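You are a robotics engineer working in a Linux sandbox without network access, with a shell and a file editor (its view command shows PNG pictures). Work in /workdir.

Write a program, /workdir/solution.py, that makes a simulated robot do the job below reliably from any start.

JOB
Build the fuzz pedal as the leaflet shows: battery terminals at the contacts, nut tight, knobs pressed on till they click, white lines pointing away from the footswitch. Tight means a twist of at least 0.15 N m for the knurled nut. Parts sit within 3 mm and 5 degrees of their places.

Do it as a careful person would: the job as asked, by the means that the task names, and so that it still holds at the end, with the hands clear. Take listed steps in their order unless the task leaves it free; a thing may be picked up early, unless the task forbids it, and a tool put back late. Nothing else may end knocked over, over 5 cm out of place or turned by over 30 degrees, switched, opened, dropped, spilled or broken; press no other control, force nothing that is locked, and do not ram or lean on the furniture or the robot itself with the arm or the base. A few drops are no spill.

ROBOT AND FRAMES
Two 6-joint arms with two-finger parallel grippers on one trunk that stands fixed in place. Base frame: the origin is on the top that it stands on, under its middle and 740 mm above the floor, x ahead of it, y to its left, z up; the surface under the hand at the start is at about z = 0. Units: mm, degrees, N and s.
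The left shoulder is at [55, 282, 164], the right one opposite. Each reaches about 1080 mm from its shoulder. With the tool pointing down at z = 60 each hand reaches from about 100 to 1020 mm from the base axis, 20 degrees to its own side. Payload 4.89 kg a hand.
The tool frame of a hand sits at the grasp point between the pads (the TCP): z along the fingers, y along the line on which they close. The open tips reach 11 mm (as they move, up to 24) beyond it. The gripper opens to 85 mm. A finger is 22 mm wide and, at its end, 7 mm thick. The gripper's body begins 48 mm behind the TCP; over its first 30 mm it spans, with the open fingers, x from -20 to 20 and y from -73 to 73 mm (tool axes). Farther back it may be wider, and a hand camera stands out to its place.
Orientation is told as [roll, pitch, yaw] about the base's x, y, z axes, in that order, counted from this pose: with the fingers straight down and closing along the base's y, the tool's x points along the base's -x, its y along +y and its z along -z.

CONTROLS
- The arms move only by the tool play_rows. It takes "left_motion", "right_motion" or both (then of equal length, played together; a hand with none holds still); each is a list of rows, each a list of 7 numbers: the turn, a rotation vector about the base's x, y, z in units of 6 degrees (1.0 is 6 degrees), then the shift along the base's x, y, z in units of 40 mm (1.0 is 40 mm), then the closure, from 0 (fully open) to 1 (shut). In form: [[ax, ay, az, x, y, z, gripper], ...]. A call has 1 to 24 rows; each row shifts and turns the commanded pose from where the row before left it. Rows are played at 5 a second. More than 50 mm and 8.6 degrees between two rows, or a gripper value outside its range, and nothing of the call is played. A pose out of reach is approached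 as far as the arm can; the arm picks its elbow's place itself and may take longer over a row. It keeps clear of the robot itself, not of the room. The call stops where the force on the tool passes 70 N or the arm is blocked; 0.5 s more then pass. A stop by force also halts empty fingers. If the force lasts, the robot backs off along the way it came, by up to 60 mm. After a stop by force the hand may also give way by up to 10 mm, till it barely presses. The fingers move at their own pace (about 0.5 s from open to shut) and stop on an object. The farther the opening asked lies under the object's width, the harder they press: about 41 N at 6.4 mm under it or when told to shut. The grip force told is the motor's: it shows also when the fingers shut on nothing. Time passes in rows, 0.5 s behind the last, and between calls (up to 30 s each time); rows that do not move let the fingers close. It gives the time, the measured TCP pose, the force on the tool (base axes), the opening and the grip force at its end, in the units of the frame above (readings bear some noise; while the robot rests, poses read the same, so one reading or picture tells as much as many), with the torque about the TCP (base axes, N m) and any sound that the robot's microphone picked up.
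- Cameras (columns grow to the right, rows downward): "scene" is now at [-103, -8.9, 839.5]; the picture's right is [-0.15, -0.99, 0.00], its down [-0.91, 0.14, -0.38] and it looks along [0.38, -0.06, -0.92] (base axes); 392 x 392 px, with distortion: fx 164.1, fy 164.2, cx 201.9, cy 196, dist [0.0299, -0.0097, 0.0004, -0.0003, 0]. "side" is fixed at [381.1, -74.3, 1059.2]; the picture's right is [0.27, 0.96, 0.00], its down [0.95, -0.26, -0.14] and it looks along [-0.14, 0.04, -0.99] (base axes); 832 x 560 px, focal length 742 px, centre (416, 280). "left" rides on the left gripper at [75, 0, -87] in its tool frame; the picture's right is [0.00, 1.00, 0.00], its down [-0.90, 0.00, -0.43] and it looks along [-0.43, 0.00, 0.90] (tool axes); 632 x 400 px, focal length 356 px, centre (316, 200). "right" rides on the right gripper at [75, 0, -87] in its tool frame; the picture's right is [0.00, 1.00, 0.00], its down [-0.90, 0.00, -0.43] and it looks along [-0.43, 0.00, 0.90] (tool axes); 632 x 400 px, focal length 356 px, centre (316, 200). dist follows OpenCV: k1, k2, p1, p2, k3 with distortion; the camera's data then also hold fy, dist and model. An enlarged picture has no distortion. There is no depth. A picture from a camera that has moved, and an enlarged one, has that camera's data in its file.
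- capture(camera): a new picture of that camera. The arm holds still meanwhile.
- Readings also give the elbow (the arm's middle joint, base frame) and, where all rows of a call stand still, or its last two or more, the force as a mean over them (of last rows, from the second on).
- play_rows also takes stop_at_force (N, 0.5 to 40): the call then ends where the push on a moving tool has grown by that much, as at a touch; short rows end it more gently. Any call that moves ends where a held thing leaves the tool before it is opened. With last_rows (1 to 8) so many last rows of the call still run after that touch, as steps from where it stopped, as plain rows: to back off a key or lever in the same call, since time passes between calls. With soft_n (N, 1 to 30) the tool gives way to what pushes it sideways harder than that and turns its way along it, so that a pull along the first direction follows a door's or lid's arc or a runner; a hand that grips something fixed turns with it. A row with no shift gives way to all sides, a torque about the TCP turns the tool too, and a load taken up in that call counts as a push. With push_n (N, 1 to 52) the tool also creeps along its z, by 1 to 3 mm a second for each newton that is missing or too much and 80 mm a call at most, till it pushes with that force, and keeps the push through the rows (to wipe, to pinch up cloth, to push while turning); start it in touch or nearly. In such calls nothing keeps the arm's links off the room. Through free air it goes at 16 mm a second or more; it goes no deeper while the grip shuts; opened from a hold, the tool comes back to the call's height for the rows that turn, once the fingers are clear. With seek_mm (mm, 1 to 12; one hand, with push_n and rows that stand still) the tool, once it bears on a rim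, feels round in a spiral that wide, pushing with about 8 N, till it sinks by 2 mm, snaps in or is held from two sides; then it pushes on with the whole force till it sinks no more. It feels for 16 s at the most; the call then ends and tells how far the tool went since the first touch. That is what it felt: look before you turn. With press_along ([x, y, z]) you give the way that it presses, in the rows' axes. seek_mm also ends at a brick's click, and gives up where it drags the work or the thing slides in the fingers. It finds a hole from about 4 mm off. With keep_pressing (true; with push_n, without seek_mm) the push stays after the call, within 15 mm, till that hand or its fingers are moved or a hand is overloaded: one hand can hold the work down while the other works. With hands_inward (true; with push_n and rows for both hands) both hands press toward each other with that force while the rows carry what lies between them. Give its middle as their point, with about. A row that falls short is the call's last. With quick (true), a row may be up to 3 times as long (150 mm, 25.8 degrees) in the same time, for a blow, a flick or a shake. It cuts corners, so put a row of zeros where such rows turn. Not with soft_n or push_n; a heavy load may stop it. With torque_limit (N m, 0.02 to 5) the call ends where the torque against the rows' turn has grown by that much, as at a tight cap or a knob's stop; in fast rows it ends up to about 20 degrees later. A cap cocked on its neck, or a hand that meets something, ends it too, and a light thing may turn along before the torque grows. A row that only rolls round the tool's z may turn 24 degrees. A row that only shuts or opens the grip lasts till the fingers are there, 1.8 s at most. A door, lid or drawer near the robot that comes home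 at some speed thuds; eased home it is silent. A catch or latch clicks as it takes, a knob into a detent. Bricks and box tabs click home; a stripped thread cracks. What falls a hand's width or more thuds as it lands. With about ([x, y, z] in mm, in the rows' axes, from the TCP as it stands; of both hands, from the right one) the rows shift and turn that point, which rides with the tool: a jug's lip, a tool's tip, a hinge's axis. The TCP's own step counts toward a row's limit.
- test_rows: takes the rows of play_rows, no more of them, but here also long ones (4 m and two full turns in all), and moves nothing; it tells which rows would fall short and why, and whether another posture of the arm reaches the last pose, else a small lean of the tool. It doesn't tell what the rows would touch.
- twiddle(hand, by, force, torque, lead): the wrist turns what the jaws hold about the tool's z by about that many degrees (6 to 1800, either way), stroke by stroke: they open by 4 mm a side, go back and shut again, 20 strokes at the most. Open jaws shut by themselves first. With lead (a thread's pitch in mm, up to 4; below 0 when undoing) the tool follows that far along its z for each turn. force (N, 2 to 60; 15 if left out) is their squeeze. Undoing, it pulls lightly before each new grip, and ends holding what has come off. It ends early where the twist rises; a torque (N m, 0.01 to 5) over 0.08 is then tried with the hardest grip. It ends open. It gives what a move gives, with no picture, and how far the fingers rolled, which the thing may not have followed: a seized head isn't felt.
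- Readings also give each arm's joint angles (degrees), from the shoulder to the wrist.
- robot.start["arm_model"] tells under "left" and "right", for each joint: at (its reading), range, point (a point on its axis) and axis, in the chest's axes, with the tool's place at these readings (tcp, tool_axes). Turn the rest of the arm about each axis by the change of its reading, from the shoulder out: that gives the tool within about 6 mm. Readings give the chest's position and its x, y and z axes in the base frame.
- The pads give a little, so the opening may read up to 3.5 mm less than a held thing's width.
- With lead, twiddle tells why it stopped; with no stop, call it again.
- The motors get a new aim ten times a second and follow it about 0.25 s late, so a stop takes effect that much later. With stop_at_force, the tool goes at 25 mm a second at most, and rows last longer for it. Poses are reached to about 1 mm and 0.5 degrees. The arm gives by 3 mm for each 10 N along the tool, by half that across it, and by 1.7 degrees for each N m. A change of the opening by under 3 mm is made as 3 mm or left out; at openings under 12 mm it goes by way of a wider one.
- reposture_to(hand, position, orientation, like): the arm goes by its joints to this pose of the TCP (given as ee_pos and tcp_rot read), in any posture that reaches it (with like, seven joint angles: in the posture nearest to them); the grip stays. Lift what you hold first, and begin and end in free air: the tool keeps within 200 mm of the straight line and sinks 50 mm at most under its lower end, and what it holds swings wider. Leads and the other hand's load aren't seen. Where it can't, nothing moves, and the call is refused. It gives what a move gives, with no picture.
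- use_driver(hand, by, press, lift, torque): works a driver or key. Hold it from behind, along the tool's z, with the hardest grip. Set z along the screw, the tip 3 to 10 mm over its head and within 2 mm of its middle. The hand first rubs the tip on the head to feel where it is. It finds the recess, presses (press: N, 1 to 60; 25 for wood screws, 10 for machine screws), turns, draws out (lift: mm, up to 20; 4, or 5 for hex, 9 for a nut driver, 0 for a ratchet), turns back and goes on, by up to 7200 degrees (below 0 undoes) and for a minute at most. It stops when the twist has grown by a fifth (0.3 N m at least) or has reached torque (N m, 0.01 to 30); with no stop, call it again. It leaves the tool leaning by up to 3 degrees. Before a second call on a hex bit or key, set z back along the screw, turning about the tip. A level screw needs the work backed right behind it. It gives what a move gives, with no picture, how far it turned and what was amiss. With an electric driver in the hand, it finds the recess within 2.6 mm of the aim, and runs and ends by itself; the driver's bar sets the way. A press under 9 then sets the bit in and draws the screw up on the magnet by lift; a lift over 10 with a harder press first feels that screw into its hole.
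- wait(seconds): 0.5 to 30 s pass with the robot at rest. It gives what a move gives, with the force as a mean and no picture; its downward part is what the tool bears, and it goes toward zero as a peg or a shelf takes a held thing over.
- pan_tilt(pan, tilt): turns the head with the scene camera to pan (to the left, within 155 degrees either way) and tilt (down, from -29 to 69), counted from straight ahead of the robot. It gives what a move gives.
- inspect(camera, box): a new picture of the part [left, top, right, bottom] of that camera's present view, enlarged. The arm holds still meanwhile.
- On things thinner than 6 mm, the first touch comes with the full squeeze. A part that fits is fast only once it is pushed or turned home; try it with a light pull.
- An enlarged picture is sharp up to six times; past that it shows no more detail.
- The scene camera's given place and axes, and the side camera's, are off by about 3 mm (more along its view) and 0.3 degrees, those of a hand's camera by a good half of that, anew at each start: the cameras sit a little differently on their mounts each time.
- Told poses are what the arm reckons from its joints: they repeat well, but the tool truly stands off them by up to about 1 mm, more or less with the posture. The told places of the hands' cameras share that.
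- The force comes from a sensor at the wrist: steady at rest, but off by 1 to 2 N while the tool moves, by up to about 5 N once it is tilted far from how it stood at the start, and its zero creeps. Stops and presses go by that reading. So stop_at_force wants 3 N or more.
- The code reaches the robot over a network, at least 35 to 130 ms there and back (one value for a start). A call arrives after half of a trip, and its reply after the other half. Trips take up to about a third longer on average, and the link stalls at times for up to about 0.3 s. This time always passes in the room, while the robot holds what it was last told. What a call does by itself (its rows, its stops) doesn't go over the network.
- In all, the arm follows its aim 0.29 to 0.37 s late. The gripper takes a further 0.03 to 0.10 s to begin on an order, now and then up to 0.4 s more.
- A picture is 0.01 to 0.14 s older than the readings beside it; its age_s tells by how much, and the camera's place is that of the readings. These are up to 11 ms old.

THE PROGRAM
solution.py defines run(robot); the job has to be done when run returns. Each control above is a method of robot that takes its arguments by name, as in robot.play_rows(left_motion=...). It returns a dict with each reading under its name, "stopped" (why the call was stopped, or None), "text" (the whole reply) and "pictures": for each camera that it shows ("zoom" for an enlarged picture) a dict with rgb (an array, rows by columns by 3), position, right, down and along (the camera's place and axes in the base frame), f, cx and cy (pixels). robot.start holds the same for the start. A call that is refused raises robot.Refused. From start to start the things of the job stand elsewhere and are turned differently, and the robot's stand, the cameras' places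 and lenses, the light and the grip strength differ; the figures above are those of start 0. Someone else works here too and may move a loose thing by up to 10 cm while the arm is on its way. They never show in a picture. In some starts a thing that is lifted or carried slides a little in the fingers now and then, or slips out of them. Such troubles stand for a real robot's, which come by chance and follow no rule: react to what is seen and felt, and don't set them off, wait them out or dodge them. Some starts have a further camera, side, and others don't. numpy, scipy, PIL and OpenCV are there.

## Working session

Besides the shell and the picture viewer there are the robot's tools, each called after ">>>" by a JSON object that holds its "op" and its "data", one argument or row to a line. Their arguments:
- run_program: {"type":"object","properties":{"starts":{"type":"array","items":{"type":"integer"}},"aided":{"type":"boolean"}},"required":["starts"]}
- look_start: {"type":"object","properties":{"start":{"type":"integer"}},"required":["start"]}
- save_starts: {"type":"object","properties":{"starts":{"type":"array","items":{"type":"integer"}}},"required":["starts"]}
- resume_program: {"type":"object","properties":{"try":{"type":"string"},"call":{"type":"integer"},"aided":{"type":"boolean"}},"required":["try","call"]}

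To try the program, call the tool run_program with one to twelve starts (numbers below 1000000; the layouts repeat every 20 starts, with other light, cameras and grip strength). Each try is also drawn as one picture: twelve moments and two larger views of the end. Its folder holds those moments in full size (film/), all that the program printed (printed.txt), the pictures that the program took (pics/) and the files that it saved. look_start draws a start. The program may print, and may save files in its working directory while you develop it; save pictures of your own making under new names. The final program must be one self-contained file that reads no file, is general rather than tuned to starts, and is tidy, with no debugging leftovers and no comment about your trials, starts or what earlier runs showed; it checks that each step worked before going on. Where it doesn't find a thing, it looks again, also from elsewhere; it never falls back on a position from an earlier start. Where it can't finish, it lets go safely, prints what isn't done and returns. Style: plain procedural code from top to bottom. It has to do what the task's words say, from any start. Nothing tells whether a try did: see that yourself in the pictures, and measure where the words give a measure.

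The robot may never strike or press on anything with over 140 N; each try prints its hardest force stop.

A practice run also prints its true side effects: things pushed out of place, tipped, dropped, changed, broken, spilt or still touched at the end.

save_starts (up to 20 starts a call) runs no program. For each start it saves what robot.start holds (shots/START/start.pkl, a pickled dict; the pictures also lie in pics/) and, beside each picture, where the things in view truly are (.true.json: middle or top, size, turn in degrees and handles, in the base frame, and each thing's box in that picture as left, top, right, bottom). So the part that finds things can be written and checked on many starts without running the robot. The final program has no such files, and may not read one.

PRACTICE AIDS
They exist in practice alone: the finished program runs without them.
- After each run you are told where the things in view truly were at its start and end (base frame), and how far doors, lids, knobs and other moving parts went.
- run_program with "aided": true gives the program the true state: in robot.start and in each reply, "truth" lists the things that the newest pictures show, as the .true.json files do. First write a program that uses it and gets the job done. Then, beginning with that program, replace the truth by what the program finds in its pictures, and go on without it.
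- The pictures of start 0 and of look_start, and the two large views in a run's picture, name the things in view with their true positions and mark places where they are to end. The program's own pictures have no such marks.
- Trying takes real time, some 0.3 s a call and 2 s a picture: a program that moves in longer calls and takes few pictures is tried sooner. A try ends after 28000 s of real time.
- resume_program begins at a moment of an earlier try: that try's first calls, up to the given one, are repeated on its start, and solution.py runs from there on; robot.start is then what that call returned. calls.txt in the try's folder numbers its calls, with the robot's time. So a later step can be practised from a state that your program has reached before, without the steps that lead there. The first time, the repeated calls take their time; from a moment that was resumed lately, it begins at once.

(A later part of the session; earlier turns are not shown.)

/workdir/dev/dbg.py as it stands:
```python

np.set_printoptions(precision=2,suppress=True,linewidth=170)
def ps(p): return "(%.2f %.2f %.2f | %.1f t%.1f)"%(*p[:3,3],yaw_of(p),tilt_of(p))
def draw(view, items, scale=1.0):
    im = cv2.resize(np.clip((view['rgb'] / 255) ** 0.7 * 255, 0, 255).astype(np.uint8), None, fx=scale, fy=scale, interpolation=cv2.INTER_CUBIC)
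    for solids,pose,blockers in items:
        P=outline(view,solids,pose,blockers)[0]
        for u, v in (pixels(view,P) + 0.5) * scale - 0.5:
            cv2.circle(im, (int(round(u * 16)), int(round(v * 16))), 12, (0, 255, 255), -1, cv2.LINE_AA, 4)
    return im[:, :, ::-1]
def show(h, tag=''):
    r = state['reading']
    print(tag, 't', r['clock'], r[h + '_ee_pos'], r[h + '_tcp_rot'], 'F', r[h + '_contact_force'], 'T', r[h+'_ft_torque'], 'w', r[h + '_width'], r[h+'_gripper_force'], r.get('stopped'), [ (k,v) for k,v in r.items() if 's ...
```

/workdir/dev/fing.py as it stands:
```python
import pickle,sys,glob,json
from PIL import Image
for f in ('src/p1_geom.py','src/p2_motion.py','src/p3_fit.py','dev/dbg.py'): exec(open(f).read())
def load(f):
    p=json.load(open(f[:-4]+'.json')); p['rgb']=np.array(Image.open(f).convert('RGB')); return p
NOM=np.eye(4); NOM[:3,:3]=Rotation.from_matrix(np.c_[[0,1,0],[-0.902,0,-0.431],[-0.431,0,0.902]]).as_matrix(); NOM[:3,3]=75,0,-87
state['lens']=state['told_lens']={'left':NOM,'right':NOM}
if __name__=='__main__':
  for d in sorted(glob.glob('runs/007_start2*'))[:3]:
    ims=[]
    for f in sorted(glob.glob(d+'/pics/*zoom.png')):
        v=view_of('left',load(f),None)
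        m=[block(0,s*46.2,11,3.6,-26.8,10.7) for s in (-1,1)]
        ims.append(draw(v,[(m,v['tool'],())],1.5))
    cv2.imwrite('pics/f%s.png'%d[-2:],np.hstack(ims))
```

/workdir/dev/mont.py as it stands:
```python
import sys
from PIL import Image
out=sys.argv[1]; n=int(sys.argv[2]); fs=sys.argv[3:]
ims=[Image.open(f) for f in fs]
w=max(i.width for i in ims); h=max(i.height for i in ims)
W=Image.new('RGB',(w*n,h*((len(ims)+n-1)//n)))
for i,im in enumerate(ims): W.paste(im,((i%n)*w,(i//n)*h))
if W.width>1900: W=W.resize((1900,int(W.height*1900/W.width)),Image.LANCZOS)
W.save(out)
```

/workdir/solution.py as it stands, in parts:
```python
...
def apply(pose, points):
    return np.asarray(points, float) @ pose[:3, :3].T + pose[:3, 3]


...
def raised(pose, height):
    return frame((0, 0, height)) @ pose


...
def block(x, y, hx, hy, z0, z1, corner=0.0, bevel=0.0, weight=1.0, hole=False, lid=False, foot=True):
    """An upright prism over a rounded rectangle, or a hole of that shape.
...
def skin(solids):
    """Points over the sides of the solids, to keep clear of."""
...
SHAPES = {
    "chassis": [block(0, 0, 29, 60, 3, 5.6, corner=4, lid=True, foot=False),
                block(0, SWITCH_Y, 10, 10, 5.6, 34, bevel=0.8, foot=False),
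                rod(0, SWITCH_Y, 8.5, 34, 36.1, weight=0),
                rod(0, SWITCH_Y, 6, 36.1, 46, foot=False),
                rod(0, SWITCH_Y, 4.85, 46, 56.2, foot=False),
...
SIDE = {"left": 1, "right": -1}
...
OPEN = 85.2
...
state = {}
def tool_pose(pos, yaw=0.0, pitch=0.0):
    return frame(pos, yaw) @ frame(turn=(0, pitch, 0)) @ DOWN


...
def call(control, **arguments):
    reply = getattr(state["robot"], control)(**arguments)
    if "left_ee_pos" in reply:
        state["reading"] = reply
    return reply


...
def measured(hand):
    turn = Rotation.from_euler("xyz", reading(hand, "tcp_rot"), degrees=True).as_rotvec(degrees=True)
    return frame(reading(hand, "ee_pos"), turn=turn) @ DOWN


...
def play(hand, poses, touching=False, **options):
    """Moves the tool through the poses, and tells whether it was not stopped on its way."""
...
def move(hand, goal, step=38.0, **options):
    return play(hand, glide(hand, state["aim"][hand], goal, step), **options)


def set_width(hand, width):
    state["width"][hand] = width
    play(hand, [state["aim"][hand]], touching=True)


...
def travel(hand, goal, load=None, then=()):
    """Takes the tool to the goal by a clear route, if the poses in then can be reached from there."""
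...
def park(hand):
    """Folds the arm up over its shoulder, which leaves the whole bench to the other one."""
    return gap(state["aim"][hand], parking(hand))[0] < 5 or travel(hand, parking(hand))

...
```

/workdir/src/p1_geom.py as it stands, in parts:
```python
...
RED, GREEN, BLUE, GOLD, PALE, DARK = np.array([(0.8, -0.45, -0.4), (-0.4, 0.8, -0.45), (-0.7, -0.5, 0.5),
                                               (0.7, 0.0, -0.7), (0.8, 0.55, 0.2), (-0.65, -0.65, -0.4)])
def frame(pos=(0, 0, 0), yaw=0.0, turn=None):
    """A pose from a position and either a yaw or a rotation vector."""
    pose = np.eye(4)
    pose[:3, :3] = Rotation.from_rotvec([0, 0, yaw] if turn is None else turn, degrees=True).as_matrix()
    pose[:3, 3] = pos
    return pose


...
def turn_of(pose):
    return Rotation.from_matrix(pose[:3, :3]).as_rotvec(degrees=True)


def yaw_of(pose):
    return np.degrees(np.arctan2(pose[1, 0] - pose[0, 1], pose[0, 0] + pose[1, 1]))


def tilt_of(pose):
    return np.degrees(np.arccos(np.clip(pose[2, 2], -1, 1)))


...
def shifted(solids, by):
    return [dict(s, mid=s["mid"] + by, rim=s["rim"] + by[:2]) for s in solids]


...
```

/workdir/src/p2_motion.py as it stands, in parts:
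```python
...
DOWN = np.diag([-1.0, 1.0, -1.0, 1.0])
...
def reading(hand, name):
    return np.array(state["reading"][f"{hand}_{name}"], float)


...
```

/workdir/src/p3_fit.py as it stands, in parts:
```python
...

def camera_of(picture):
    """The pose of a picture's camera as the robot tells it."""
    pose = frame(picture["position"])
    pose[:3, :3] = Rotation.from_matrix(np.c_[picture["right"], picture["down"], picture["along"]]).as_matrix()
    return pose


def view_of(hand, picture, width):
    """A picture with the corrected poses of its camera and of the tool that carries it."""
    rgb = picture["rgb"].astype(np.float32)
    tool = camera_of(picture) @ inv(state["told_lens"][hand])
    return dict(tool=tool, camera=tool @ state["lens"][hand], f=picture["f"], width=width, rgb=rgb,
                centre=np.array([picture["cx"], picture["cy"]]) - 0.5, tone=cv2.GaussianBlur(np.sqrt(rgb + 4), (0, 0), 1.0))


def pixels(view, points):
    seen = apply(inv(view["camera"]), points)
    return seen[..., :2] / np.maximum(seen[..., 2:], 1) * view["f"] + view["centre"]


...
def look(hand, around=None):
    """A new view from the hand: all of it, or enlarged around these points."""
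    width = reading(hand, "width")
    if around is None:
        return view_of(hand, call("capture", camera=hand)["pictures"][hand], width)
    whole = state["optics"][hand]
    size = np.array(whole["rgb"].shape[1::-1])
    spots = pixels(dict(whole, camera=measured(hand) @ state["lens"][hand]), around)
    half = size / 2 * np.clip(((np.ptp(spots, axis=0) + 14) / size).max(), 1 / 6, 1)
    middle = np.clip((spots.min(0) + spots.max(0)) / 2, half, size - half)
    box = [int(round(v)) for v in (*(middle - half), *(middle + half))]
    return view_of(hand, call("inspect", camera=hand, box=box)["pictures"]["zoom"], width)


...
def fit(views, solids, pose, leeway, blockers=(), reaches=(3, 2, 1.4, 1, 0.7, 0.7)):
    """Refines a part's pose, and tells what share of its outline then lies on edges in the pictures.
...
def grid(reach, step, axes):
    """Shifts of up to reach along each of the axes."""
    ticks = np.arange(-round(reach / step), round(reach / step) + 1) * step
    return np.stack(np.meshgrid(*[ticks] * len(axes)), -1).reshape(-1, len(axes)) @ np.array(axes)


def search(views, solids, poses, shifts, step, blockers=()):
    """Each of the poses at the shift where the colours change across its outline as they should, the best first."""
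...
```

```bash
cd /workdir && cat > dev/cons.py <<'E'
exec(open('dev/fing.py').read().split("if __name__")[0])
rows=[]
for f in sorted(glob.glob('runs/003_start0/v_*.pkl'))+sorted(glob.glob('runs/004_start0/v_*.pkl')):
    z=pickle.load(open(f,'rb')); T=frame(z['tcp']); T[:3,:3]=z['R']
    t=camera_of(z)@inv(NOM); d=t@inv(T)
    print(z['hand'],np.round(z['tcp']),round(yaw_of(T@DOWN)),round(tilt_of(T@DOWN)),t[:3,3]-T[:3,3],turn_of(d))
E
python3 dev/cons.py
```

```text
left [236. 157.  99.] -72 26 [-0.1  -0.74  1.14] [ 0.08  0.   -0.02]
left [226. 192.  94.] -72 0 [-0.44 -0.26  1.26] [ 0.05 -0.05 -0.01]
left [216. 217.  90.] -72 16 [-0.21 -0.23  1.31] [0.04 0.05 0.06]
left [221. 184.  94.] 18 0 [-0.26 -0.56  1.33] [-0.09  0.01  0.05]
left [180. 171.  90.] 18 25 [-0.98 -0.52  1.27] [-0.05 -0.    0.05]
left [400.  48. 100.] -56 26 [-0.21 -0.29  1.1 ] [-0.01 -0.04 -0.03]
left [380.  80.  94.] -56 0 [-0.34 -0.28  1.27] [0.02 0.02 0.06]
left [357. 115.  89.] -56 25 [-0.72 -0.17  1.29] [0.02 0.01 0.01]
left [378.  70.  95.] 34 0 [-0.47 -0.32  1.48] [-0.05 -0.01  0.05]
left [343.  46.  90.] 34 25 [-0.47 -0.86  1.32] [-0.03 -0.04  0.04]
left [306. -42. 105.] -11 25 [-0.11 -0.7   1.31] [-0.06  0.08  0.05]
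left [270. -36.  99.] -11 0 [-0.1  -0.49  1.17] [-0.04 -0.02  0.1 ]
left [228. -28.  94.] -11 25 [-0.4  -0.59  1.21] [-0.02 -0.03 -0.01]
left [279. -30. 100.] -101 0 [-0.2  -0.66  1.26] [-0.02 -0.03 -0.02]
left [289.  19. 101.] -101 25 [-0.25  0.02  1.28] [ 0.05 -0.07 -0.  ]
left [270. -35.  99.] -11 0 [-0.3  -0.18  1.31] [-0.09 -0.03  0.02]
left [275. -43. 100.] 79 0 [-0.23 -0.98  1.25] [-0.1  -0.04  0.01]
left [266. -94. 101.] 79 25 [-0.25 -1.06  1.29] [-0.04 -0.    0.02]
left [280. -43.  99.] 119 0 [-0.39 -0.63  1.21] [-0.07 -0.12  0.12]
right [ 347. -127.   67.] 0 26 [-0.46  0.09  0.11] [ 0.01 -0.05 -0.05]
right [ 324. -127.   66.] 0 0 [-0.42  0.03  0.15] [-0.03 -0.01  0.03]
right [ 275. -127.   81.] 0 25 [-0.38  0.14  0.43] [-0.08 -0.    0.04]
right [ 317. -169.   81.] 90 25 [-0.19  0.16  0.41] [-0.06  0.    0.01]
left [419. 196.  94.] 60 25 [-0.33 -0.44  1.12] [-0.16 -0.02  0.03]
left [400. 165.  90.] 60 0 [-0.58 -0.83  1.58] [-0.07 -0.04  0.06]
left [379. 128.  84.] 60 25 [-0.29 -0.98  1.3 ] [-0.17 -0.11  0.03]
left [163.  20. 115.] -29 26 [-0.41 -0.44  1.17] [-0.    0.04  0.02]
left [131.  37. 110.] -29 0 [-0.38 -0.32  1.23] [ 0.01 -0.06  0.08]
left [ 94.  58. 105.] -29 25 [-0.31 -0.46  1.27] [-0.07 -0.   -0.03]
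right [ 241. -209.   68.] 0 26 [-0.31 -0.02 -0.04] [-0.06  0.13  0.  ]
right [ 216. -210.   65.] 0 0 [-0.35  0.25 -0.03] [-0.03 -0.    0.03]
right [ 212. -205.   66.] 60 0 [-0.19 -0.04 -0.06] [-0.09 -0.01 -0.02]
right [ 210. -231.   83.] 83 12 [-0.2   0.14  0.26] [-0.09 -0.01  0.02]
```

```bash
cd /workdir && cat >> src/p3_fit.py <<'E'


FINGERS = [solid for s in (-1, 1) for solid in (block(10.95, s * 46.6, 0.05, 2.53, -26.76, 7.17, weight=2),
                                                block(0, s * 42.62, 11, 0.05, -26.76, 10.7, DARK, foot=False))]


def calibrate(hand):
    """Finds how the camera truly sits on the hand, from its pictures of the open fingers."""
    tool = measured(hand)
    views = [dict(look(hand, apply(tool, [(18, s * 56, -30), (-16, s * 38, 15), (16, s * 48, 15)])), width=None) for s in (-1, 1)]
    found = search(views, FINGERS, [views[0]["tool"]], grid(8, 1, np.eye(3)), 1)[0][1]
    found, share = fit(views, FINGERS, found, (3, 3, 3, 0.3, 0.3, 0.3), reaches=(1, 0.7, 0.5, 0.4, 0.3))
    if share > 0.5:
        state["lens"][hand] = inv(found) @ views[0]["camera"]
    return share > 0.5
E
cat > build.sh <<'E'
#!/bin/bash
cd /workdir; cat src/p[1-9]*.py "$@" > solution.py; python3 -m py_compile solution.py && wc -l solution.py
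E
chmod +x build.sh
cat > dev/t0.py <<'E'

import pickle
NOM=np.eye(4); NOM[:3,:3]=Rotation.from_matrix(np.c_[[0,1,0],[-0.902,0,-0.431],[-0.431,0,0.902]]).as_matrix(); NOM[:3,3]=75,0,-87
NAMES={'pedal chassis':'chassis','block battery':'battery','circuit board':'board','pedal shell':'shell','knurled nut':'nut','pointer knob':'knob'}
SEAT=dict(battery=frame((0,19.2,5.6)),board=frame((0,21,24.6)),shell=frame((0,0,5.6)),nut=frame((0,-38,38.6)))
cnt=[0]
def snap(tag,view,items):
    cnt[0]+=1; cv2.imwrite('%02d_%s.png'%(cnt[0],tag),draw(view,items)); pickle.dump((view,items),open('%02d_%s.pkl'%(cnt[0],tag),'wb'))
def init(robot,first=True):
    state.update(robot=robot, reading=robot.start, parts=[], clutter=np.zeros((0,3)), leaflets=cKDTree([[5000,0,0]]))
    state['width']={h:float(min(OPEN,robot.start[h+'_width'])) for h in SIDE}
    state['aim']={h:measured(h) for h in SIDE}
    state['lens']={h:NOM for h in SIDE}; state['told_lens']={h:NOM for h in SIDE}
    state['optics']={h:view_of(h,call('capture',camera=h)['pictures'][h],None) for h in SIDE}
def corners(name,pose,m=6):
    p=skin(SHAPES[name]); lo,hi=p.min(0)-m,p.max(0)+m
    return apply(pose,[(x,y,z) for x in (lo[0],hi[0]) for y in (lo[1],hi[1]) for z in (lo[2]+m,hi[2]-m)])
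def see(h,name,pose,solids=None,lee=(5,5,1,.3,.3,5),blockers=(),reach=6,tag=''):
    solids=solids or SHAPES[name]
    v=look(h,corners(name,pose,reach+2))
    p=search([v],solids,[pose],grid(reach,1,np.eye(3)[:2]),1,blockers)[0][1]
    p,sh=fit([v],solids,p,lee,blockers,reaches=(2,1.4,1,.7,.7,.7))
    snap(name+tag,v,[(solids,p,blockers)]); print(' see',name,tag,ps(p),round(sh,2))
    return p,v
def goto(h,goal,**kw):
    return move(h,frame(-state['drift'])@goal,**kw)
def pick(h,name,pose,G,width,opening):
    set_width(h,opening)
    move(h,raised(state['aim'][h],max(0,110-state['aim'][h][2,3])))
    goto(h,raised(pose@G,110-(pose@G)[2,3])); goto(h,raised(pose@G,55))
    pose,v=see(h,name,pose); state['drift']=v['tool'][:3,3]-measured(h)[:3,3]
    goto(h,raised(pose@G,25)); goto(h,pose@G,step=5,stop_at_force=8); show(h,'down')
    pose,v=see(h,name,pose,tag='low')
    set_width(h,width-8); show(h,'shut')
    held=inv(v['tool'])@pose
    move(h,raised(state['aim'][h],110-state['aim'][h][2,3])); show(h,'up')
    return held
def held_fit(h,name,held,tag='held'):
    tool=frame(state['drift'])@measured(h)
    p,v=see(h,name,tool@held,lee=(2,2,1,2,2,3),reach=3,tag=tag)
    new=inv(v['tool'])@p; print(' held',ps(DOWN@held),'->',ps(DOWN@new)); return new
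def sink(h,depth,force,step=1.0):
    r=move(h,raised(state['aim'][h],-depth),step=step,stop_at_force=force,touching=True); show(h,'sink'); return r
E
cat > dev/t1.py <<'E'

def run(robot):
    init(robot); h='left'
    for k in SIDE:
        a=state['aim'][k]; move(k,raised(a,max(0,345-a[2,3])))
    park('right'); travel(h,tool_pose((260,100,200)))
    print(calibrate(h),state['lens'][h][:3,3],turn_of(inv(NOM)@state['lens'][h]))
    state['drift']=np.zeros(3)
    P=frame((277,-37,0),-11)
    for yaw in (-101,-11,79):
        move(h,tool_pose((277,-37,110),yaw)); P,v=see(h,'chassis',P,lee=(5,5,5,1,1,5)); print('  drift',v['tool'][:3,3]-measured(h)[:3,3])
    move(h,tool_pose((330,230,110),0)); move(h,tool_pose((330,230,20),0)); sink(h,14,4); call('wait',seconds=.5); show(h,'bench'); move(h,tool_pose((330,230,110),0))
    state['drift']=v['tool'][:3,3]*0+[-.3,-.5,1.27]
    G=tool_pose((0,1.8,27.5),-90)
    held=pick(h,'battery',frame((227.9,186,0),108),G,26.5,45)
    held=held_fit(h,'battery',held)
    T=P@SEAT['battery']@inv(held)
    goto(h,frame((0,0,75))@T); held=held_fit(h,'battery',held)
    P,v=see(h,'chassis',P,blockers=[(SHAPES['battery'],frame(state['drift'])@measured(h)@held)]); state['drift']=v['tool'][:3,3]-measured(h)[:3,3]
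    T=P@SEAT['battery']@inv(held); print('T',ps(T@DOWN),state['drift'])
    goto(h,raised(T,16)); show(h,'above'); held=held_fit(h,'battery',held)
    P,v=see(h,'chassis',P,blockers=[(SHAPES['battery'],frame(state['drift'])@measured(h)@held)]); print('rel',ps(inv(P)@v['tool']@held))
    sink(h,20,6); call('wait',seconds=.5); show(h)
    r=play(h,[state['aim'][h]]*5,push_n=12); show(h,'push'); print(state['reading']['text'][-300:])
    set_width(h,36); move(h,raised(state['aim'][h],60))
    P,v=see(h,'chassis',P,blockers=[(SHAPES['battery'],P@SEAT['battery'])]); B,v=see(h,'battery',P@SEAT['battery'],blockers=[(SHAPES['chassis'],P)]); print('battery in pedal',ps(inv(P)@B))
    # board
    G=tool_pose((0,17,12.5+23),90)
    held=pick(h,'board',frame((383.5,73.7,0),-56),G,36,56)
    held=held_fit(h,'board',held)
    T=P@SEAT['board']@inv(held)
    goto(h,raised(T,60)); held=held_fit(h,'board',held)
    bl=[(SHAPES['board'],frame(state['drift'])@measured(h)@held),(SHAPES['battery'],B)]
    P,v=see(h,'chassis',P,blockers=bl); state['drift']=v['tool'][:3,3]-measured(h)[:3,3]
    T=P@SEAT['board']@inv(held); print('T',ps(T@DOWN),state['drift'])
    goto(h,raised(T,9)); show(h,'above'); held=held_fit(h,'board',held)
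    bl=[(SHAPES['board'],frame(state['drift'])@measured(h)@held),(SHAPES['battery'],B)]
    P,v=see(h,'chassis',P,blockers=bl); print('rel',ps(inv(P)@v['tool']@held))
    sink(h,12,5); call('wait',seconds=.5); show(h)
    r=play(h,[state['aim'][h]]*5,push_n=8); show(h,'push')
    set_width(h,46); move(h,raised(state['aim'][h],60))
    P,v=see(h,'chassis',P,blockers=[(SHAPES['board'],P@SEAT['board']),(SHAPES['battery'],B)]); D,v=see(h,'board',P@SEAT['board'],lee=(3,3,3,3,3,3),blockers=[(SHAPES['chassis'],P)]); print('board in pedal',ps(inv(P)@D))
    # shell
    G=tool_pose((0,0,12+19),90)
    held=pick(h,'shell',frame((136.6,34,0),-28.8),G,58,80)
    held=held_fit(h,'shell',held)
    T=P@SEAT['shell']@inv(held)
    goto(h,raised(T,75)); held=held_fit(h,'shell',held)
    goto(h,raised(T,56)); show(h,'above'); print('T',ps(T@DOWN))
    sink(h,60,5,2); call('wait',seconds=.5); show(h)
    r=play(h,[state['aim'][h]]*5,push_n=12); show(h,'push')
    set_width(h,75); move(h,raised(state['aim'][h],80))
    S,v=see(h,'shell',P@SEAT['shell'],lee=(3,3,3,3,3,3),blockers=[(SHAPES['chassis'][3:6],P)]); print('shell in pedal',ps(inv(P)@S)); print('P',ps(P))
E
./build.sh dev/dbg.py dev/t0.py dev/t1.py
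```

```text
725 solution.py
```

>>> {"op": "run_program", "data": {
  "starts": [0]
}}

```text
start 0: the program ran to its end; ended at 109 s after 90 calls; force stops 0; side effects: none; picture: runs/008_start0/film.png
truly, at the start (base frame, mm): pedal chassis middle [277.0, -37.0, 29.0], turned -11.0 degrees; block battery middle [227.0, 186.0, 9.0], turned 108.0 degrees; circuit board middle [384.0, 74.0, 15.0], turned -56.0 degrees; pedal shell middle [137.0, 34.0, 16.0], turned -29.0 degrees; knurled nut middle [404.0, 171.0, 5.0], turned 60.0 degrees; pointer knob middle [108.0, -238.0, 8.0], turned 43.0 degrees; pointer knob middle [210.0, -210.0, 8.0], turned 67.0 degrees; pointer knob middle [317.0, -127.0, 8.0], turned -83.0 degrees; pedal leaflet middle [564.0, -8.0, 133.0], turned -89.0 degrees; pickup leaflet middle [577.0, 610.0, 133.0], turned -90.0 degrees; pickup cover middle [328.0, 420.0, 10.0], turned -87.0 degrees; steel pole middle [243.0, 360.0, 17.0], turned -90.0 degrees; steel pole middle [243.0, 390.0, 17.0], turned -90.0 degrees
truly, at the end (base frame, mm): pedal chassis middle [277.0, -35.0, 29.0], turned -11.0 degrees; block battery middle [281.0, -16.0, 15.0], turned -11.0 degrees; circuit board middle [282.0, -15.0, 40.0], turned -11.0 degrees; pedal shell middle [278.0, -36.0, 22.0], turned -11.0 degrees; knurled nut middle [404.0, 171.0, 5.0], turned 60.0 degrees; pointer knob middle [108.0, -238.0, 8.0], turned 43.0 degrees; pointer knob middle [210.0, -210.0, 8.0], turned 67.0 degrees; pointer knob middle [317.0, -127.0, 8.0], turned -83.0 degrees; board rest middle [253.0, 95.0, 8.0], turned -90.0 degrees; pedal leaflet middle [564.0, -8.0, 133.0], turned -89.0 degrees; steel pole middle [243.0, 360.0,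 17.0], turned -90.0 degrees; steel pole middle [203.0, 360.0, 17.0], turned -90.0 degrees; steel pole middle [243.0, 390.0, 17.0], turned -90.0 degrees; steel pole middle [203.0, 390.0, 17.0], turned -90.0 degrees
11.4 t0.0) 0.78
T (284.09 -0.16 61.09 | 78.6 t0.4) [-0.55 -0.54  0.85]
above t 73.6 [284.2, 0.1, 69.2] [-0.4, 0.0, 78.6] F [0.3, -0.2, -0.3] T [0.04, 0.04, 0.0] w 36.0 39.7 None []
 see board held (280.72 -17.60 33.67 | -11.5 t0.5) 0.95
 held (-17.20 0.12 -36.14 | -90.0 t0.4) -> (-17.16 0.10 -36.34 | -90.1 t0.5)
 see chassis  (276.09 -40.22 0.39 | -11.4 t0.1) 0.55
rel (0.06 23.09 33.26 | -0.1 t0.3)
sink t 77.1 [284.0, 0.3, 61.2] [-0.4, -0.1, 78.6] F [-0.2, -0.2, 0.3] T [0.05, 0.06, 0.02] w 36.0 40.2 stopped in row 13 (left hand): the force on the tool changed by as much as was asked; the commanded pose now lies on the row's line, as far along as the tool got []
 t 78.1 [284.0, 0.3, 61.2] [-0.4, -0.1, 78.6] F [-0.3, -0.7, 0.3] T [0.07, 0.02, 0.02] w 36.0 39.9 None []
push t 79.8 [284.1, 0.3, 61.1] [-0.3, 0.0, 78.6] F [-1.1, 1.6, 8.1] T [0.05, 0.14, 0.0] w 36.0 39.9 None []
 see chassis  (277.10 -34.70 1.36 | -11.2 t0.4) 0.54
 see board  (280.42 -17.64 26.27 | -11.4 t0.9) 0.96
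board in pedal (0.00 17.53 24.81 | -0.2 t1.3)
 see shell  (136.72 33.81 0.79 | -28.9 t0.2) 0.94
down t 90.2 [137.6, 34.4, 30.4] [0.1, -0.1, 60.9] F [0.3, -1.1, 0.0] T [0.15, 0.05, 0.01] w 80.3 0.1 None []
 see shell low (136.95 33.82 0.70 | -28.8 t0.2) 0.93
shut t 92.2 [137.5, 34.5, 30.6] [0.0, 0.4, 60.9] F [0.1, -1.3, 0.1] T [0.06, 0.05, -0.01] w 58.0 40.3 None []
up t 93.6 [137.2, 34.3, 109.9] [-0.1, 0.1, 60.9] F [0.4, -0.3, -1.4] T [0.05, 0.07, 0.0] w 58.0 40.6 None []
 see shell held (136.85 33.66 79.90 | -28.9 t0.2) 0.96
 held (-0.18 0.44 -30.93 | -89.8 t0.3) -> (0.08 0.14 -31.13 | -89.8 t0.4)
 see shell held (278.34 -34.42 81.25 | -11.5 t0.6) 0.95
 held (0.08 0.14 -31.13 | -89.8 t0.4) -> (0.07 0.02 -31.11 | -89.9 t0.4)
above t 96.4 [277.8, -34.3, 92.1] [-0.3, 0.1, 78.7] F [0.0, -0.6, -1.0] T [0.07, -0.02, 0.02] w 58.0 40.3 None []
T (277.03 -34.80 38.09 | 78.6 t0.3)
sink t 103.1 [277.7, -34.6, 47.8] [-0.4, 0.3, 78.6] F [0.1, -0.4, -1.7] T [0.05, 0.02, 0.0] w 58.0 40.6 stopped in row 3 (left hand): the force on the tool changed by as much as was asked; the commanded pose now lies on the row's line, as far along as the tool got []
 t 104.2 [277.7, -34.7, 47.5] [-0.4, -0.2, 78.6] F [0.4, -0.3, -1.4] T [0.03, 0.06, 0.01] w 58.0 40.2 None []
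push t 105.9 [278.1, -35.1, 36.4] [-0.1, 0.2, 78.4] F [-2.4, 0.6, 13.2] T [-0.07, 0.29, -0.04] w 58.0 40.8 None []
 see shell  (277.56 -36.26 6.51 | -11.4 t0.1) 0.89
shell in pedal (0.77 -1.41 5.15 | -0.1 t0.5)
P (277.10 -34.70 1.36 | -11.2 t0.4)
```

```bash
cd /workdir && head -42 runs/008_start0/printed.txt | cut -c1-170; cd runs/008_start0; ls *.png | tr '\n' ' '; python3 ../../dev/mont.py ../../pics/m.png 3 01_*.png 03_*.png 06_*.png 08_*.png 10_*.png 11_*.png 17_*.png 19_*.png 20_*.png
```

```text
True [ 73.8    0.42 -87.62] [-0.   -0.    0.09]
 see chassis  (276.42 -37.39 0.88 | -11.0 t0.1) 0.89
  drift [-0.36 -0.46  1.3 ]
 see chassis  (276.19 -37.40 0.83 | -11.0 t0.1) 0.96
  drift [-0.64 -0.37  1.18]
 see chassis  (276.58 -37.77 0.62 | -11.1 t0.1) 0.89
  drift [-0.28 -0.97  1.21]
sink t 28.5 [329.8, 231.0, 10.6] [0.0, 0.0, 0.1] F [0.1, -0.5, 0.5] T [0.07, 0.01, 0.02] w 85.2 0.5 stopped in row 13 (left hand): the force on the tool changed by as muc
bench t 29.6 [329.8, 231.0, 10.6] [0.0, -0.1, 0.1] F [0.1, -0.5, 0.5] T [0.09, 0.03, 0.03] w 85.2 0.2 None []
 see battery  (228.21 185.73 0.38 | 108.2 t0.0) 1.0
down t 38.3 [227.0, 185.9, 26.2] [0.3, 0.1, 18.3] F [0.4, -0.5, 0.1] T [0.06, 0.06, 0.01] w 45.2 0.1 None []
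 see battery low (228.31 185.97 0.36 | 108.1 t0.1) 1.0
shut t 40.1 [227.0, 186.0, 26.0] [0.3, 0.0, 18.3] F [-0.1, -0.3, 0.3] T [0.04, 0.0, 0.02] w 26.4 40.2 None []
up t 41.5 [226.5, 186.1, 109.9] [0.1, -0.2, 18.3] F [0.0, -0.4, -1.0] T [0.06, 0.01, 0.0] w 26.4 40.4 None []
 see battery held (227.96 186.13 84.48 | 108.2 t0.2) 0.99
 held (2.12 -0.02 -26.74 | 89.8 t0.3) -> (2.09 -0.04 -26.59 | 89.9 t0.1)
 see battery held (280.60 -19.01 81.80 | -11.4 t0.1) 0.96
 held (2.09 -0.04 -26.59 | 89.9 t0.1) -> (1.75 -0.03 -26.21 | 89.9 t0.2)
 see chassis  (276.24 -37.21 0.75 | -11.2 t0.2) 0.87
T (280.15 -16.62 32.58 | -101.1 t0.3) [-0.65 -0.41  1.13]
above t 46.6 [280.3, -16.7, 47.9] [0.1, 0.0, -101.2] F [0.2, -0.2, -0.3] T [0.04, 0.03, 0.03] w 26.4 40.0 None []
 see battery held (279.77 -19.01 23.17 | -11.3 t0.2) 1.0
 held (1.75 -0.03 -26.21 | 89.9 t0.2) -> (1.81 0.00 -26.15 | 89.9 t0.2)
 see chassis  (276.59 -37.38 1.43 | -11.0 t0.0) 0.81
rel (-0.30 18.63 21.75 | -0.3 t0.2)
sink t 51.6 [280.5, -16.8, 32.0] [0.0, 0.0, -101.3] F [0.1, -0.6, 0.4] T [0.09, 0.0, 0.02] w 26.4 40.0 stopped in row 21 (left hand): the force on the tool changed by as 
 t 52.6 [280.5, -16.8, 32.0] [0.0, 0.0, -101.3] F [0.2, -0.6, 0.1] T [0.09, 0.03, 0.01] w 26.4 40.3 None []
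push t 54.4 [280.7, -17.0, 31.9] [0.0, 0.0, -101.3] F [-1.5, 1.9, 11.0] T [0.14, 0.06, 0.02] w 26.4 40.0 None []
: 0.0
right_joint angles: [59.6, -7.2, 0.0, 30.2, 23.1, 90.0, -0.4]
right_elbow: [26.9, -463.1, 586.0]
left joints allow a turn about the tool's z of: [120.0, -220.0]
chest position: [0.1, 0.0, 164.1]
chest axes: [[1.0, 0.0, 0.0001], [0.0, 1.0, 0.0], [-0.0001, 0.0, 1.0]]
head pan, tilt: [-8.9, 67.4]
 see chassis  (276.61 -37.68 0.80 | -11.1 t0.1) 0.87
 see battery  (280.34 -19.31 6.70 | -11.3 t0.1) 0.99
battery in pedal (0.12 18.74 5.93 | -0.2 t0.0)
 see board  (383.50 73.29 1.35 | -55.8 t0.3) 0.96
down t 67.1 [398.1, 83.7, 35.6] [-0.3, 0.2, 34.2] F [-0.1, -0.7, 0.0] T [0.11, 0.0, 0.03] w 56.4 0.0 None []
 see board low (383.63 73.29 1.26 | -55.8 t0.5) 0.93
shut t 69.0 [398.1, 83.7, 35.8] [-0.3, 0.2, 34.2] F [0.0, -0.7, 0.3] T [0.1, 0.01, 0.02] w 36.0 39.6 None []
01_chassis.png 02_chassis.png 03_chassis.png 04_battery.png 05_batterylow.png 06_batteryheld.png 07_batteryheld.png 08_chassis.png 09_batteryheld.png 10_chassis.png 11_chassis.png 12_battery.png 13_board.png 14_boardlow.png 15_boardheld.png 16_boardheld.png 17_chassis.png 18_boardheld.png 19_chassis.png 20_chassis.png 21_board.png 22_shell.png 23_shelllow.png 24_shellheld.png 25_shellheld.png 26_shell.png film.png 
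```

View /workdir/pics/m.png

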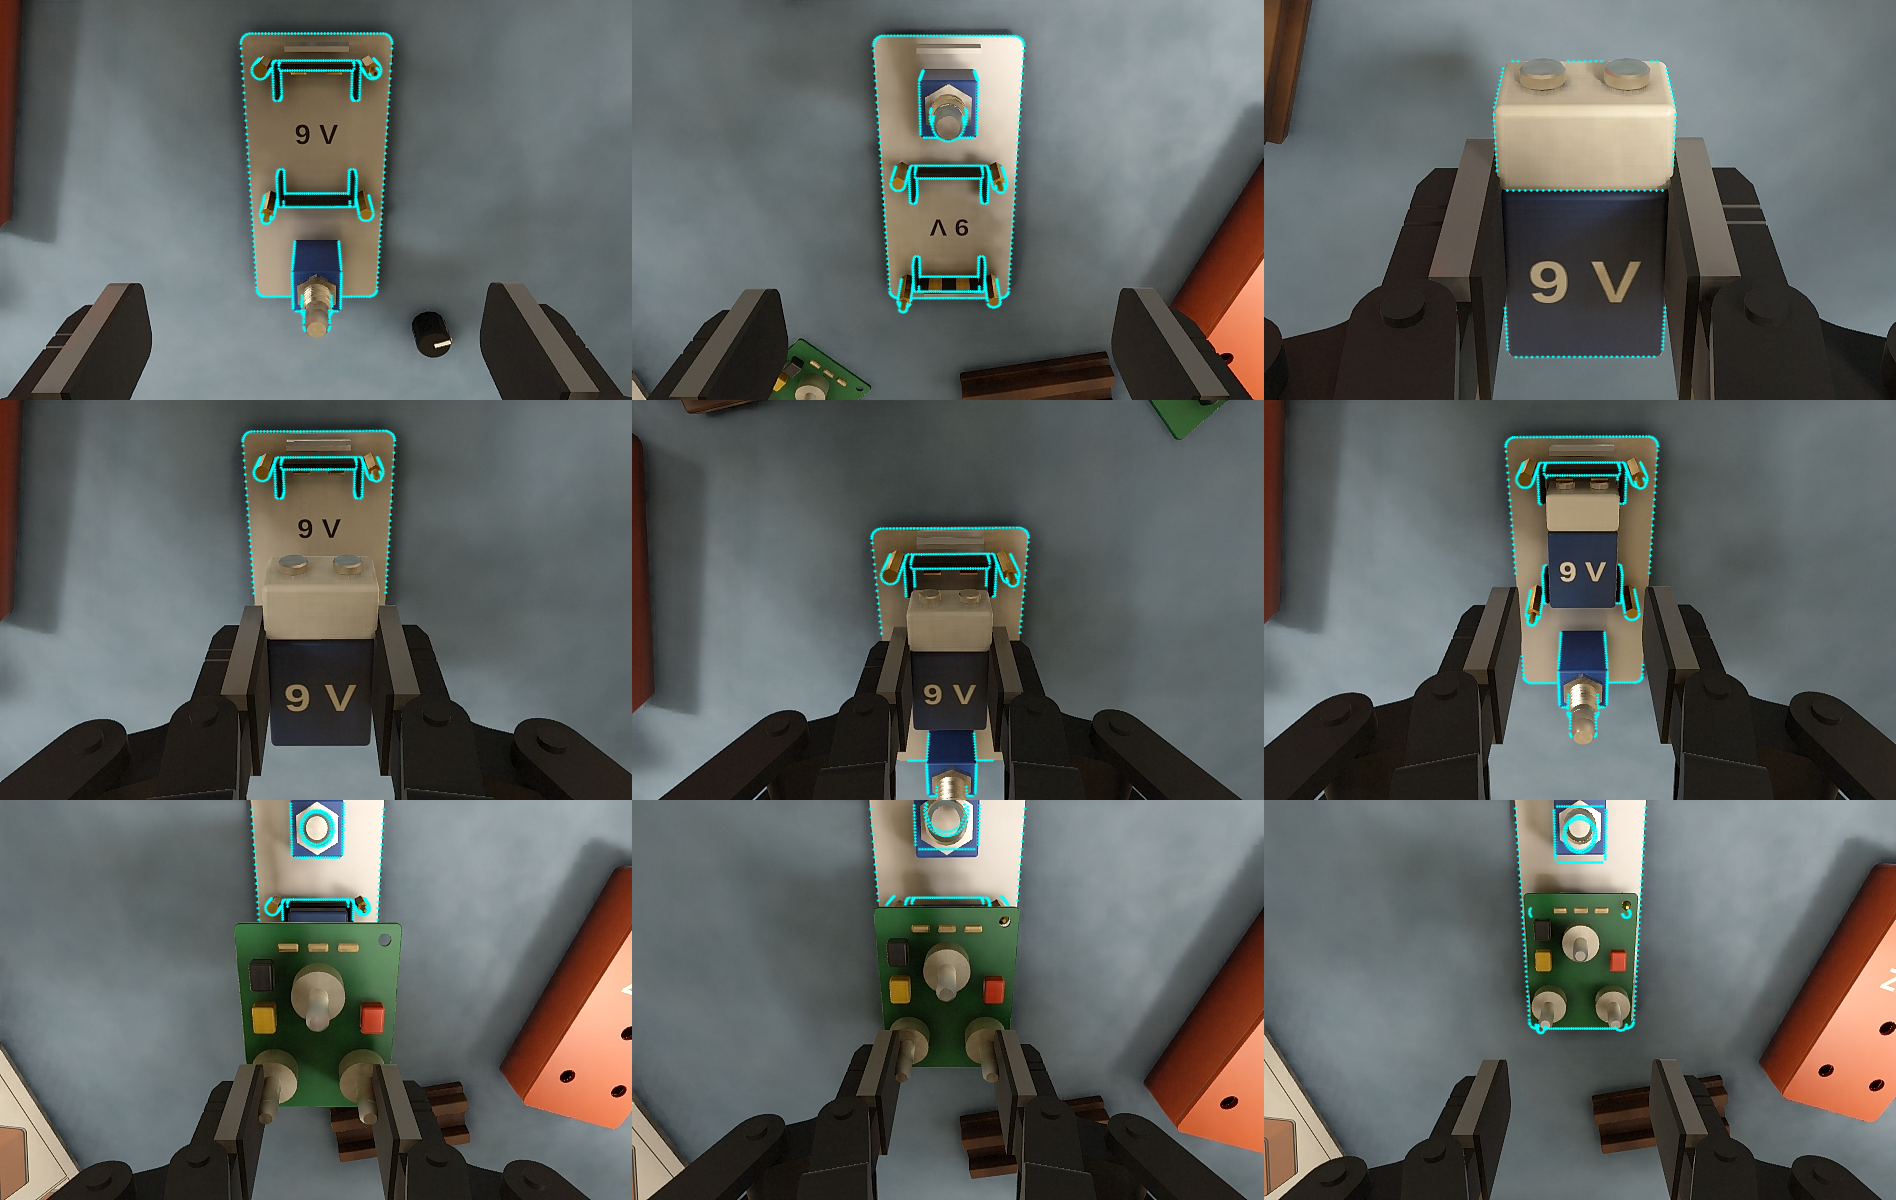

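```bash
cd /workdir && python3 - <<'E'
s=open('src/p3_fit.py').read()
a=s.index('def camera_of'); b=s.index('def pixels')
s=s[:a]+'''def view_of(hand, picture):
    """A picture with the poses of its camera and of the tool that carries it."""
    rgb, tool = picture["rgb"].astype(np.float32), measured(hand)
    return dict(tool=tool, camera=tool @ state["lens"][hand], width=reading(hand, "width"), f=picture["f"], rgb=rgb,
                centre=np.array([picture["cx"], picture["cy"]]) - 0.5, tone=cv2.GaussianBlur(np.sqrt(rgb + 4), (0, 0), 1.0))


'''+s[b:]
s=s.replace('''    width = reading(hand, "width")
    if around is None:
        return view_of(hand, call("capture", camera=hand)["pictures"][hand], width)''','''    if around is None:
        return view_of(hand, call("capture", camera=hand)["pictures"][hand])''').replace('["pictures"]["zoom"], width)','["pictures"]["zoom"])')
open('src/p3_fit.py','w').write(s)
s=open('dev/t0.py').read()
s=s.replace("view_of(h,call('capture',camera=h)['pictures'][h],None)","look(h)").replace("; state['told_lens']={h:NOM for h in SIDE}","; state['drift']=np.zeros(3)")
open('dev/t0.py','w').write(s)
E
cat > dev/t2.py <<'E'

def txt(): 
    t=state['reading']['text']; print('   >>',' | '.join(l for l in t.split('\n') if not l.startswith(('left_','right_','chest','head','clock'))))
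def run(robot):
    init(robot); h='left'
    state['lens'][h]=frame((73.8,.42,-87.62))@frame(turn=turn_of(NOM))@frame(turn=(0,0,.09))
    P=frame((278.1,-35.8,-0.4),-11.4)
    G=tool_pose((0,0,1.5+23.7),0)
    held=pick(h,'nut',frame((403.8,169.8,0),0),G,24,44)
    held=held_fit(h,'nut',held)
    PED=shifted(SHAPES['shell'],np.array([0,0,5.6]))+SHAPES['chassis'][3:6]+shifted(SHAPES['board'][6:12],np.array([0,21,24.6]))
    SHAPES['ped']=PED
    move(h,tool_pose(apply(P,(0,-38,130)),-101))
    move(h,tool_pose(apply(P,(0,-38,100)),-101)); held=held_fit(h,'nut',held)
    move(h,tool_pose(apply(P,(0,-70,120)),-101))
    P,v=see(h,'ped',P,blockers=[(SHAPES['nut'],measured(h)@held)])
    T=tool_pose(apply(P,(0,-38,38.6))-(tool_pose((0,0,0),-101)@held)[:3,3],-101)
    move(h,raised(T,40)); move(h,raised(T,23)); show(h,'above'); print('T',ps(T@DOWN))
    sink(h,25,4); call('wait',seconds=.5); show(h); txt()
    held=held_fit(h,'nut',held)
    play(h,[state['aim'][h]]*5,push_n=5); show(h,'push'); txt()
    held=held_fit(h,'nut',held)
    for i in range(3):
        call('twiddle',hand=h,by=720,force=20,torque=0.2,lead=1.0); show(h,'tw'); txt()
        state['aim'][h]=measured(h)
        snap('tw',look(h,corners('ped',P)),[])
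        if 'twist' in state['reading']['text'] : break
E
./build.sh dev/dbg.py dev/t0.py dev/t2.py; tail -3 runs/008_start0/calls.txt
```

```text
690 solution.py
88 107.8 s play_rows
89 109.1 s play_rows
90 109.2 s inspect
```

>>> {"op": "resume_program", "data": {
  "try": "008_start0",
  "call": 89
}}

```text
start 0: the program ran to its end; ended at 288 s after 31 calls; force stops 0; side effects: none; picture: runs/009_start0/film.png
truly, at the start (base frame, mm): pedal chassis middle [277.0, -37.0, 29.0], turned -11.0 degrees; block battery middle [227.0, 186.0, 9.0], turned 108.0 degrees; circuit board middle [384.0, 74.0, 15.0], turned -56.0 degrees; pedal shell middle [137.0, 34.0, 16.0], turned -29.0 degrees; knurled nut middle [404.0, 171.0, 5.0], turned 60.0 degrees; pointer knob middle [108.0, -238.0, 8.0], turned 43.0 degrees; pointer knob middle [210.0, -210.0, 8.0], turned 67.0 degrees; pointer knob middle [317.0, -127.0, 8.0], turned -83.0 degrees; pedal leaflet middle [564.0, -8.0, 133.0], turned -89.0 degrees; pickup leaflet middle [577.0, 610.0, 133.0], turned -90.0 degrees; pickup cover middle [328.0, 420.0, 10.0], turned -87.0 degrees; steel pole middle [243.0, 360.0, 17.0], turned -90.0 degrees; steel pole middle [243.0, 390.0, 17.0], turned -90.0 degrees
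truly, at the end (base frame, mm): pedal chassis middle [277.0, -35.0, 29.0], turned -15.0 degrees; block battery middle [283.0, -15.0, 15.0], turned -15.0 degrees; circuit board middle [283.0, -15.0, 40.0], turned -15.0 degrees; pedal shell middle [278.0, -35.0, 22.0], turned -15.0 degrees; knurled nut middle [267.0, -71.0, 43.0], turned -39.0 degrees; pointer knob middle [108.0, -238.0, 8.0], turned 43.0 degrees; pointer knob middle [210.0, -210.0, 8.0], turned 67.0 degrees; pointer knob middle [317.0, -127.0, 8.0], turned -83.0 degrees; board rest middle [253.0, 95.0, 8.0], turned -90.0 degrees; pedal leaflet middle [564.0, -8.0, 133.0], turned -89.0 degrees; steel pole middle [243.0, 360.0, 17.0], turned -90.0 degrees; steel pole middle [203.0, 360.0, 17.0], turned -90.0 degrees
 see nut  (403.69 170.51 0.10 | -0.0 t0.0) 0.96
down t 117.7 [404.0, 170.5, 25.6] [-0.1, 0.0, -0.1] F [0.0, -0.6, -0.1] T [0.08, 0.0, 0.02] w 44.5 0.0 None []
 see nut low (404.05 170.41 -0.46 | 0.0 t0.0) 0.93
shut t 119.5 [403.9, 170.5, 25.7] [-0.1, 0.0, -0.1] F [-0.6, 0.0, 3.0] T [0.04, 0.03, 0.0] w 24.1 40.1 None []
up t 120.8 [404.1, 170.4, 110.0] [-0.1, 0.0, -0.1] F [0.1, -0.4, -0.7] T [0.04, 0.02, -0.01] w 24.1 39.4 None []
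 see nut held (404.38 170.42 83.58 | 0.0 t0.6) 0.95
 held (0.05 -0.05 -26.06 | 0.1 t0.1) -> (0.28 0.07 -26.42 | 0.1 t0.6)
 see nut held (269.97 -73.11 72.15 | -100.9 t0.5) 0.93
 held (0.28 0.07 -26.42 | 0.1 t0.6) -> (0.52 -0.01 -26.75 | 0.1 t0.5)
 see ped  (277.96 -35.47 -0.42 | -11.3 t0.4) 0.77
above t 128.3 [270.0, -71.5, 88.1] [0.1, -0.1, -101.0] F [0.2, -0.4, -0.1] T [0.05, 0.02, 0.01] w 24.1 40.1 None []
T (270.40 -72.19 64.92 | -101.0 t0.0)
sink t 133.0 [270.1, -72.0, 70.3] [0.0, 0.0, -101.0] F [0.2, -0.9, 0.1] T [0.13, 0.04, 0.01] w 24.1 40.5 stopped in row 21 (left hand): the force on the tool changed by as much as was asked; the commanded pose now lies on the row's line, as far along as the tool got []
 t 134.1 [270.1, -72.0, 70.3] [0.0, 0.0, -101.0] F [0.1, -1.0, 0.0] T [0.15, 0.03, 0.01] w 24.1 39.9 None []
   >> 
 see nut held (269.94 -72.69 43.37 | -100.9 t1.3) 0.94
 held (0.52 -0.01 -26.75 | 0.1 t0.5) -> (0.71 -0.03 -26.93 | 0.1 t1.3)
push t 135.9 [270.1, -72.0, 70.3] [0.0, 0.0, -101.0] F [-0.9, 0.6, 5.1] T [0.15, 0.04, 0.02] w 24.1 40.0 None []
   >> left joints allow a turn about the tool's z of: [120.0, -220.0]
 see nut held (269.91 -72.90 43.14 | -100.9 t1.7) 0.96
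 held (0.71 -0.03 -26.93 | 0.1 t1.3) -> (0.92 -0.02 -27.16 | 0.1 t1.7)
tw t 185.8 [269.1, -72.8, 69.5] [0.0, -0.6, -100.5] F [-0.1, -0.1, -0.5] T [0.01, 0.0, 0.01] w 35.6 0.0 None []
   >> fingers rolled: 720.0 | strokes: 6
tw t 237.6 [269.8, -72.1, 68.4] [0.0, -0.3, -100.9] F [0.7, -0.1, -0.2] T [0.0, 0.1, 0.03] w 35.6 0.1 None []
   >> fingers rolled: 720.0 | strokes: 6
tw t 288.0 [267.4, -72.0, 67.3] [-1.0, -0.7, -100.4] F [0.4, -0.6, -0.2] T [0.11, 0.06, 0.02] w 35.6 0.1 None []
   >> fingers rolled: 720.0 | strokes: 6
```

```bash
cd /workdir/runs/009_start0; ls *.png | tr '\n' ' '; python3 ../../dev/mont.py ../../pics/m.png 3 01_*.png 03_*.png 05_*.png 06_*.png 08_*.png 10_*.png
```

```text
01_nut.png 02_nutlow.png 03_nutheld.png 04_nutheld.png 05_ped.png 06_nutheld.png 07_nutheld.png 08_tw.png 09_tw.png 10_tw.png film.png 
```

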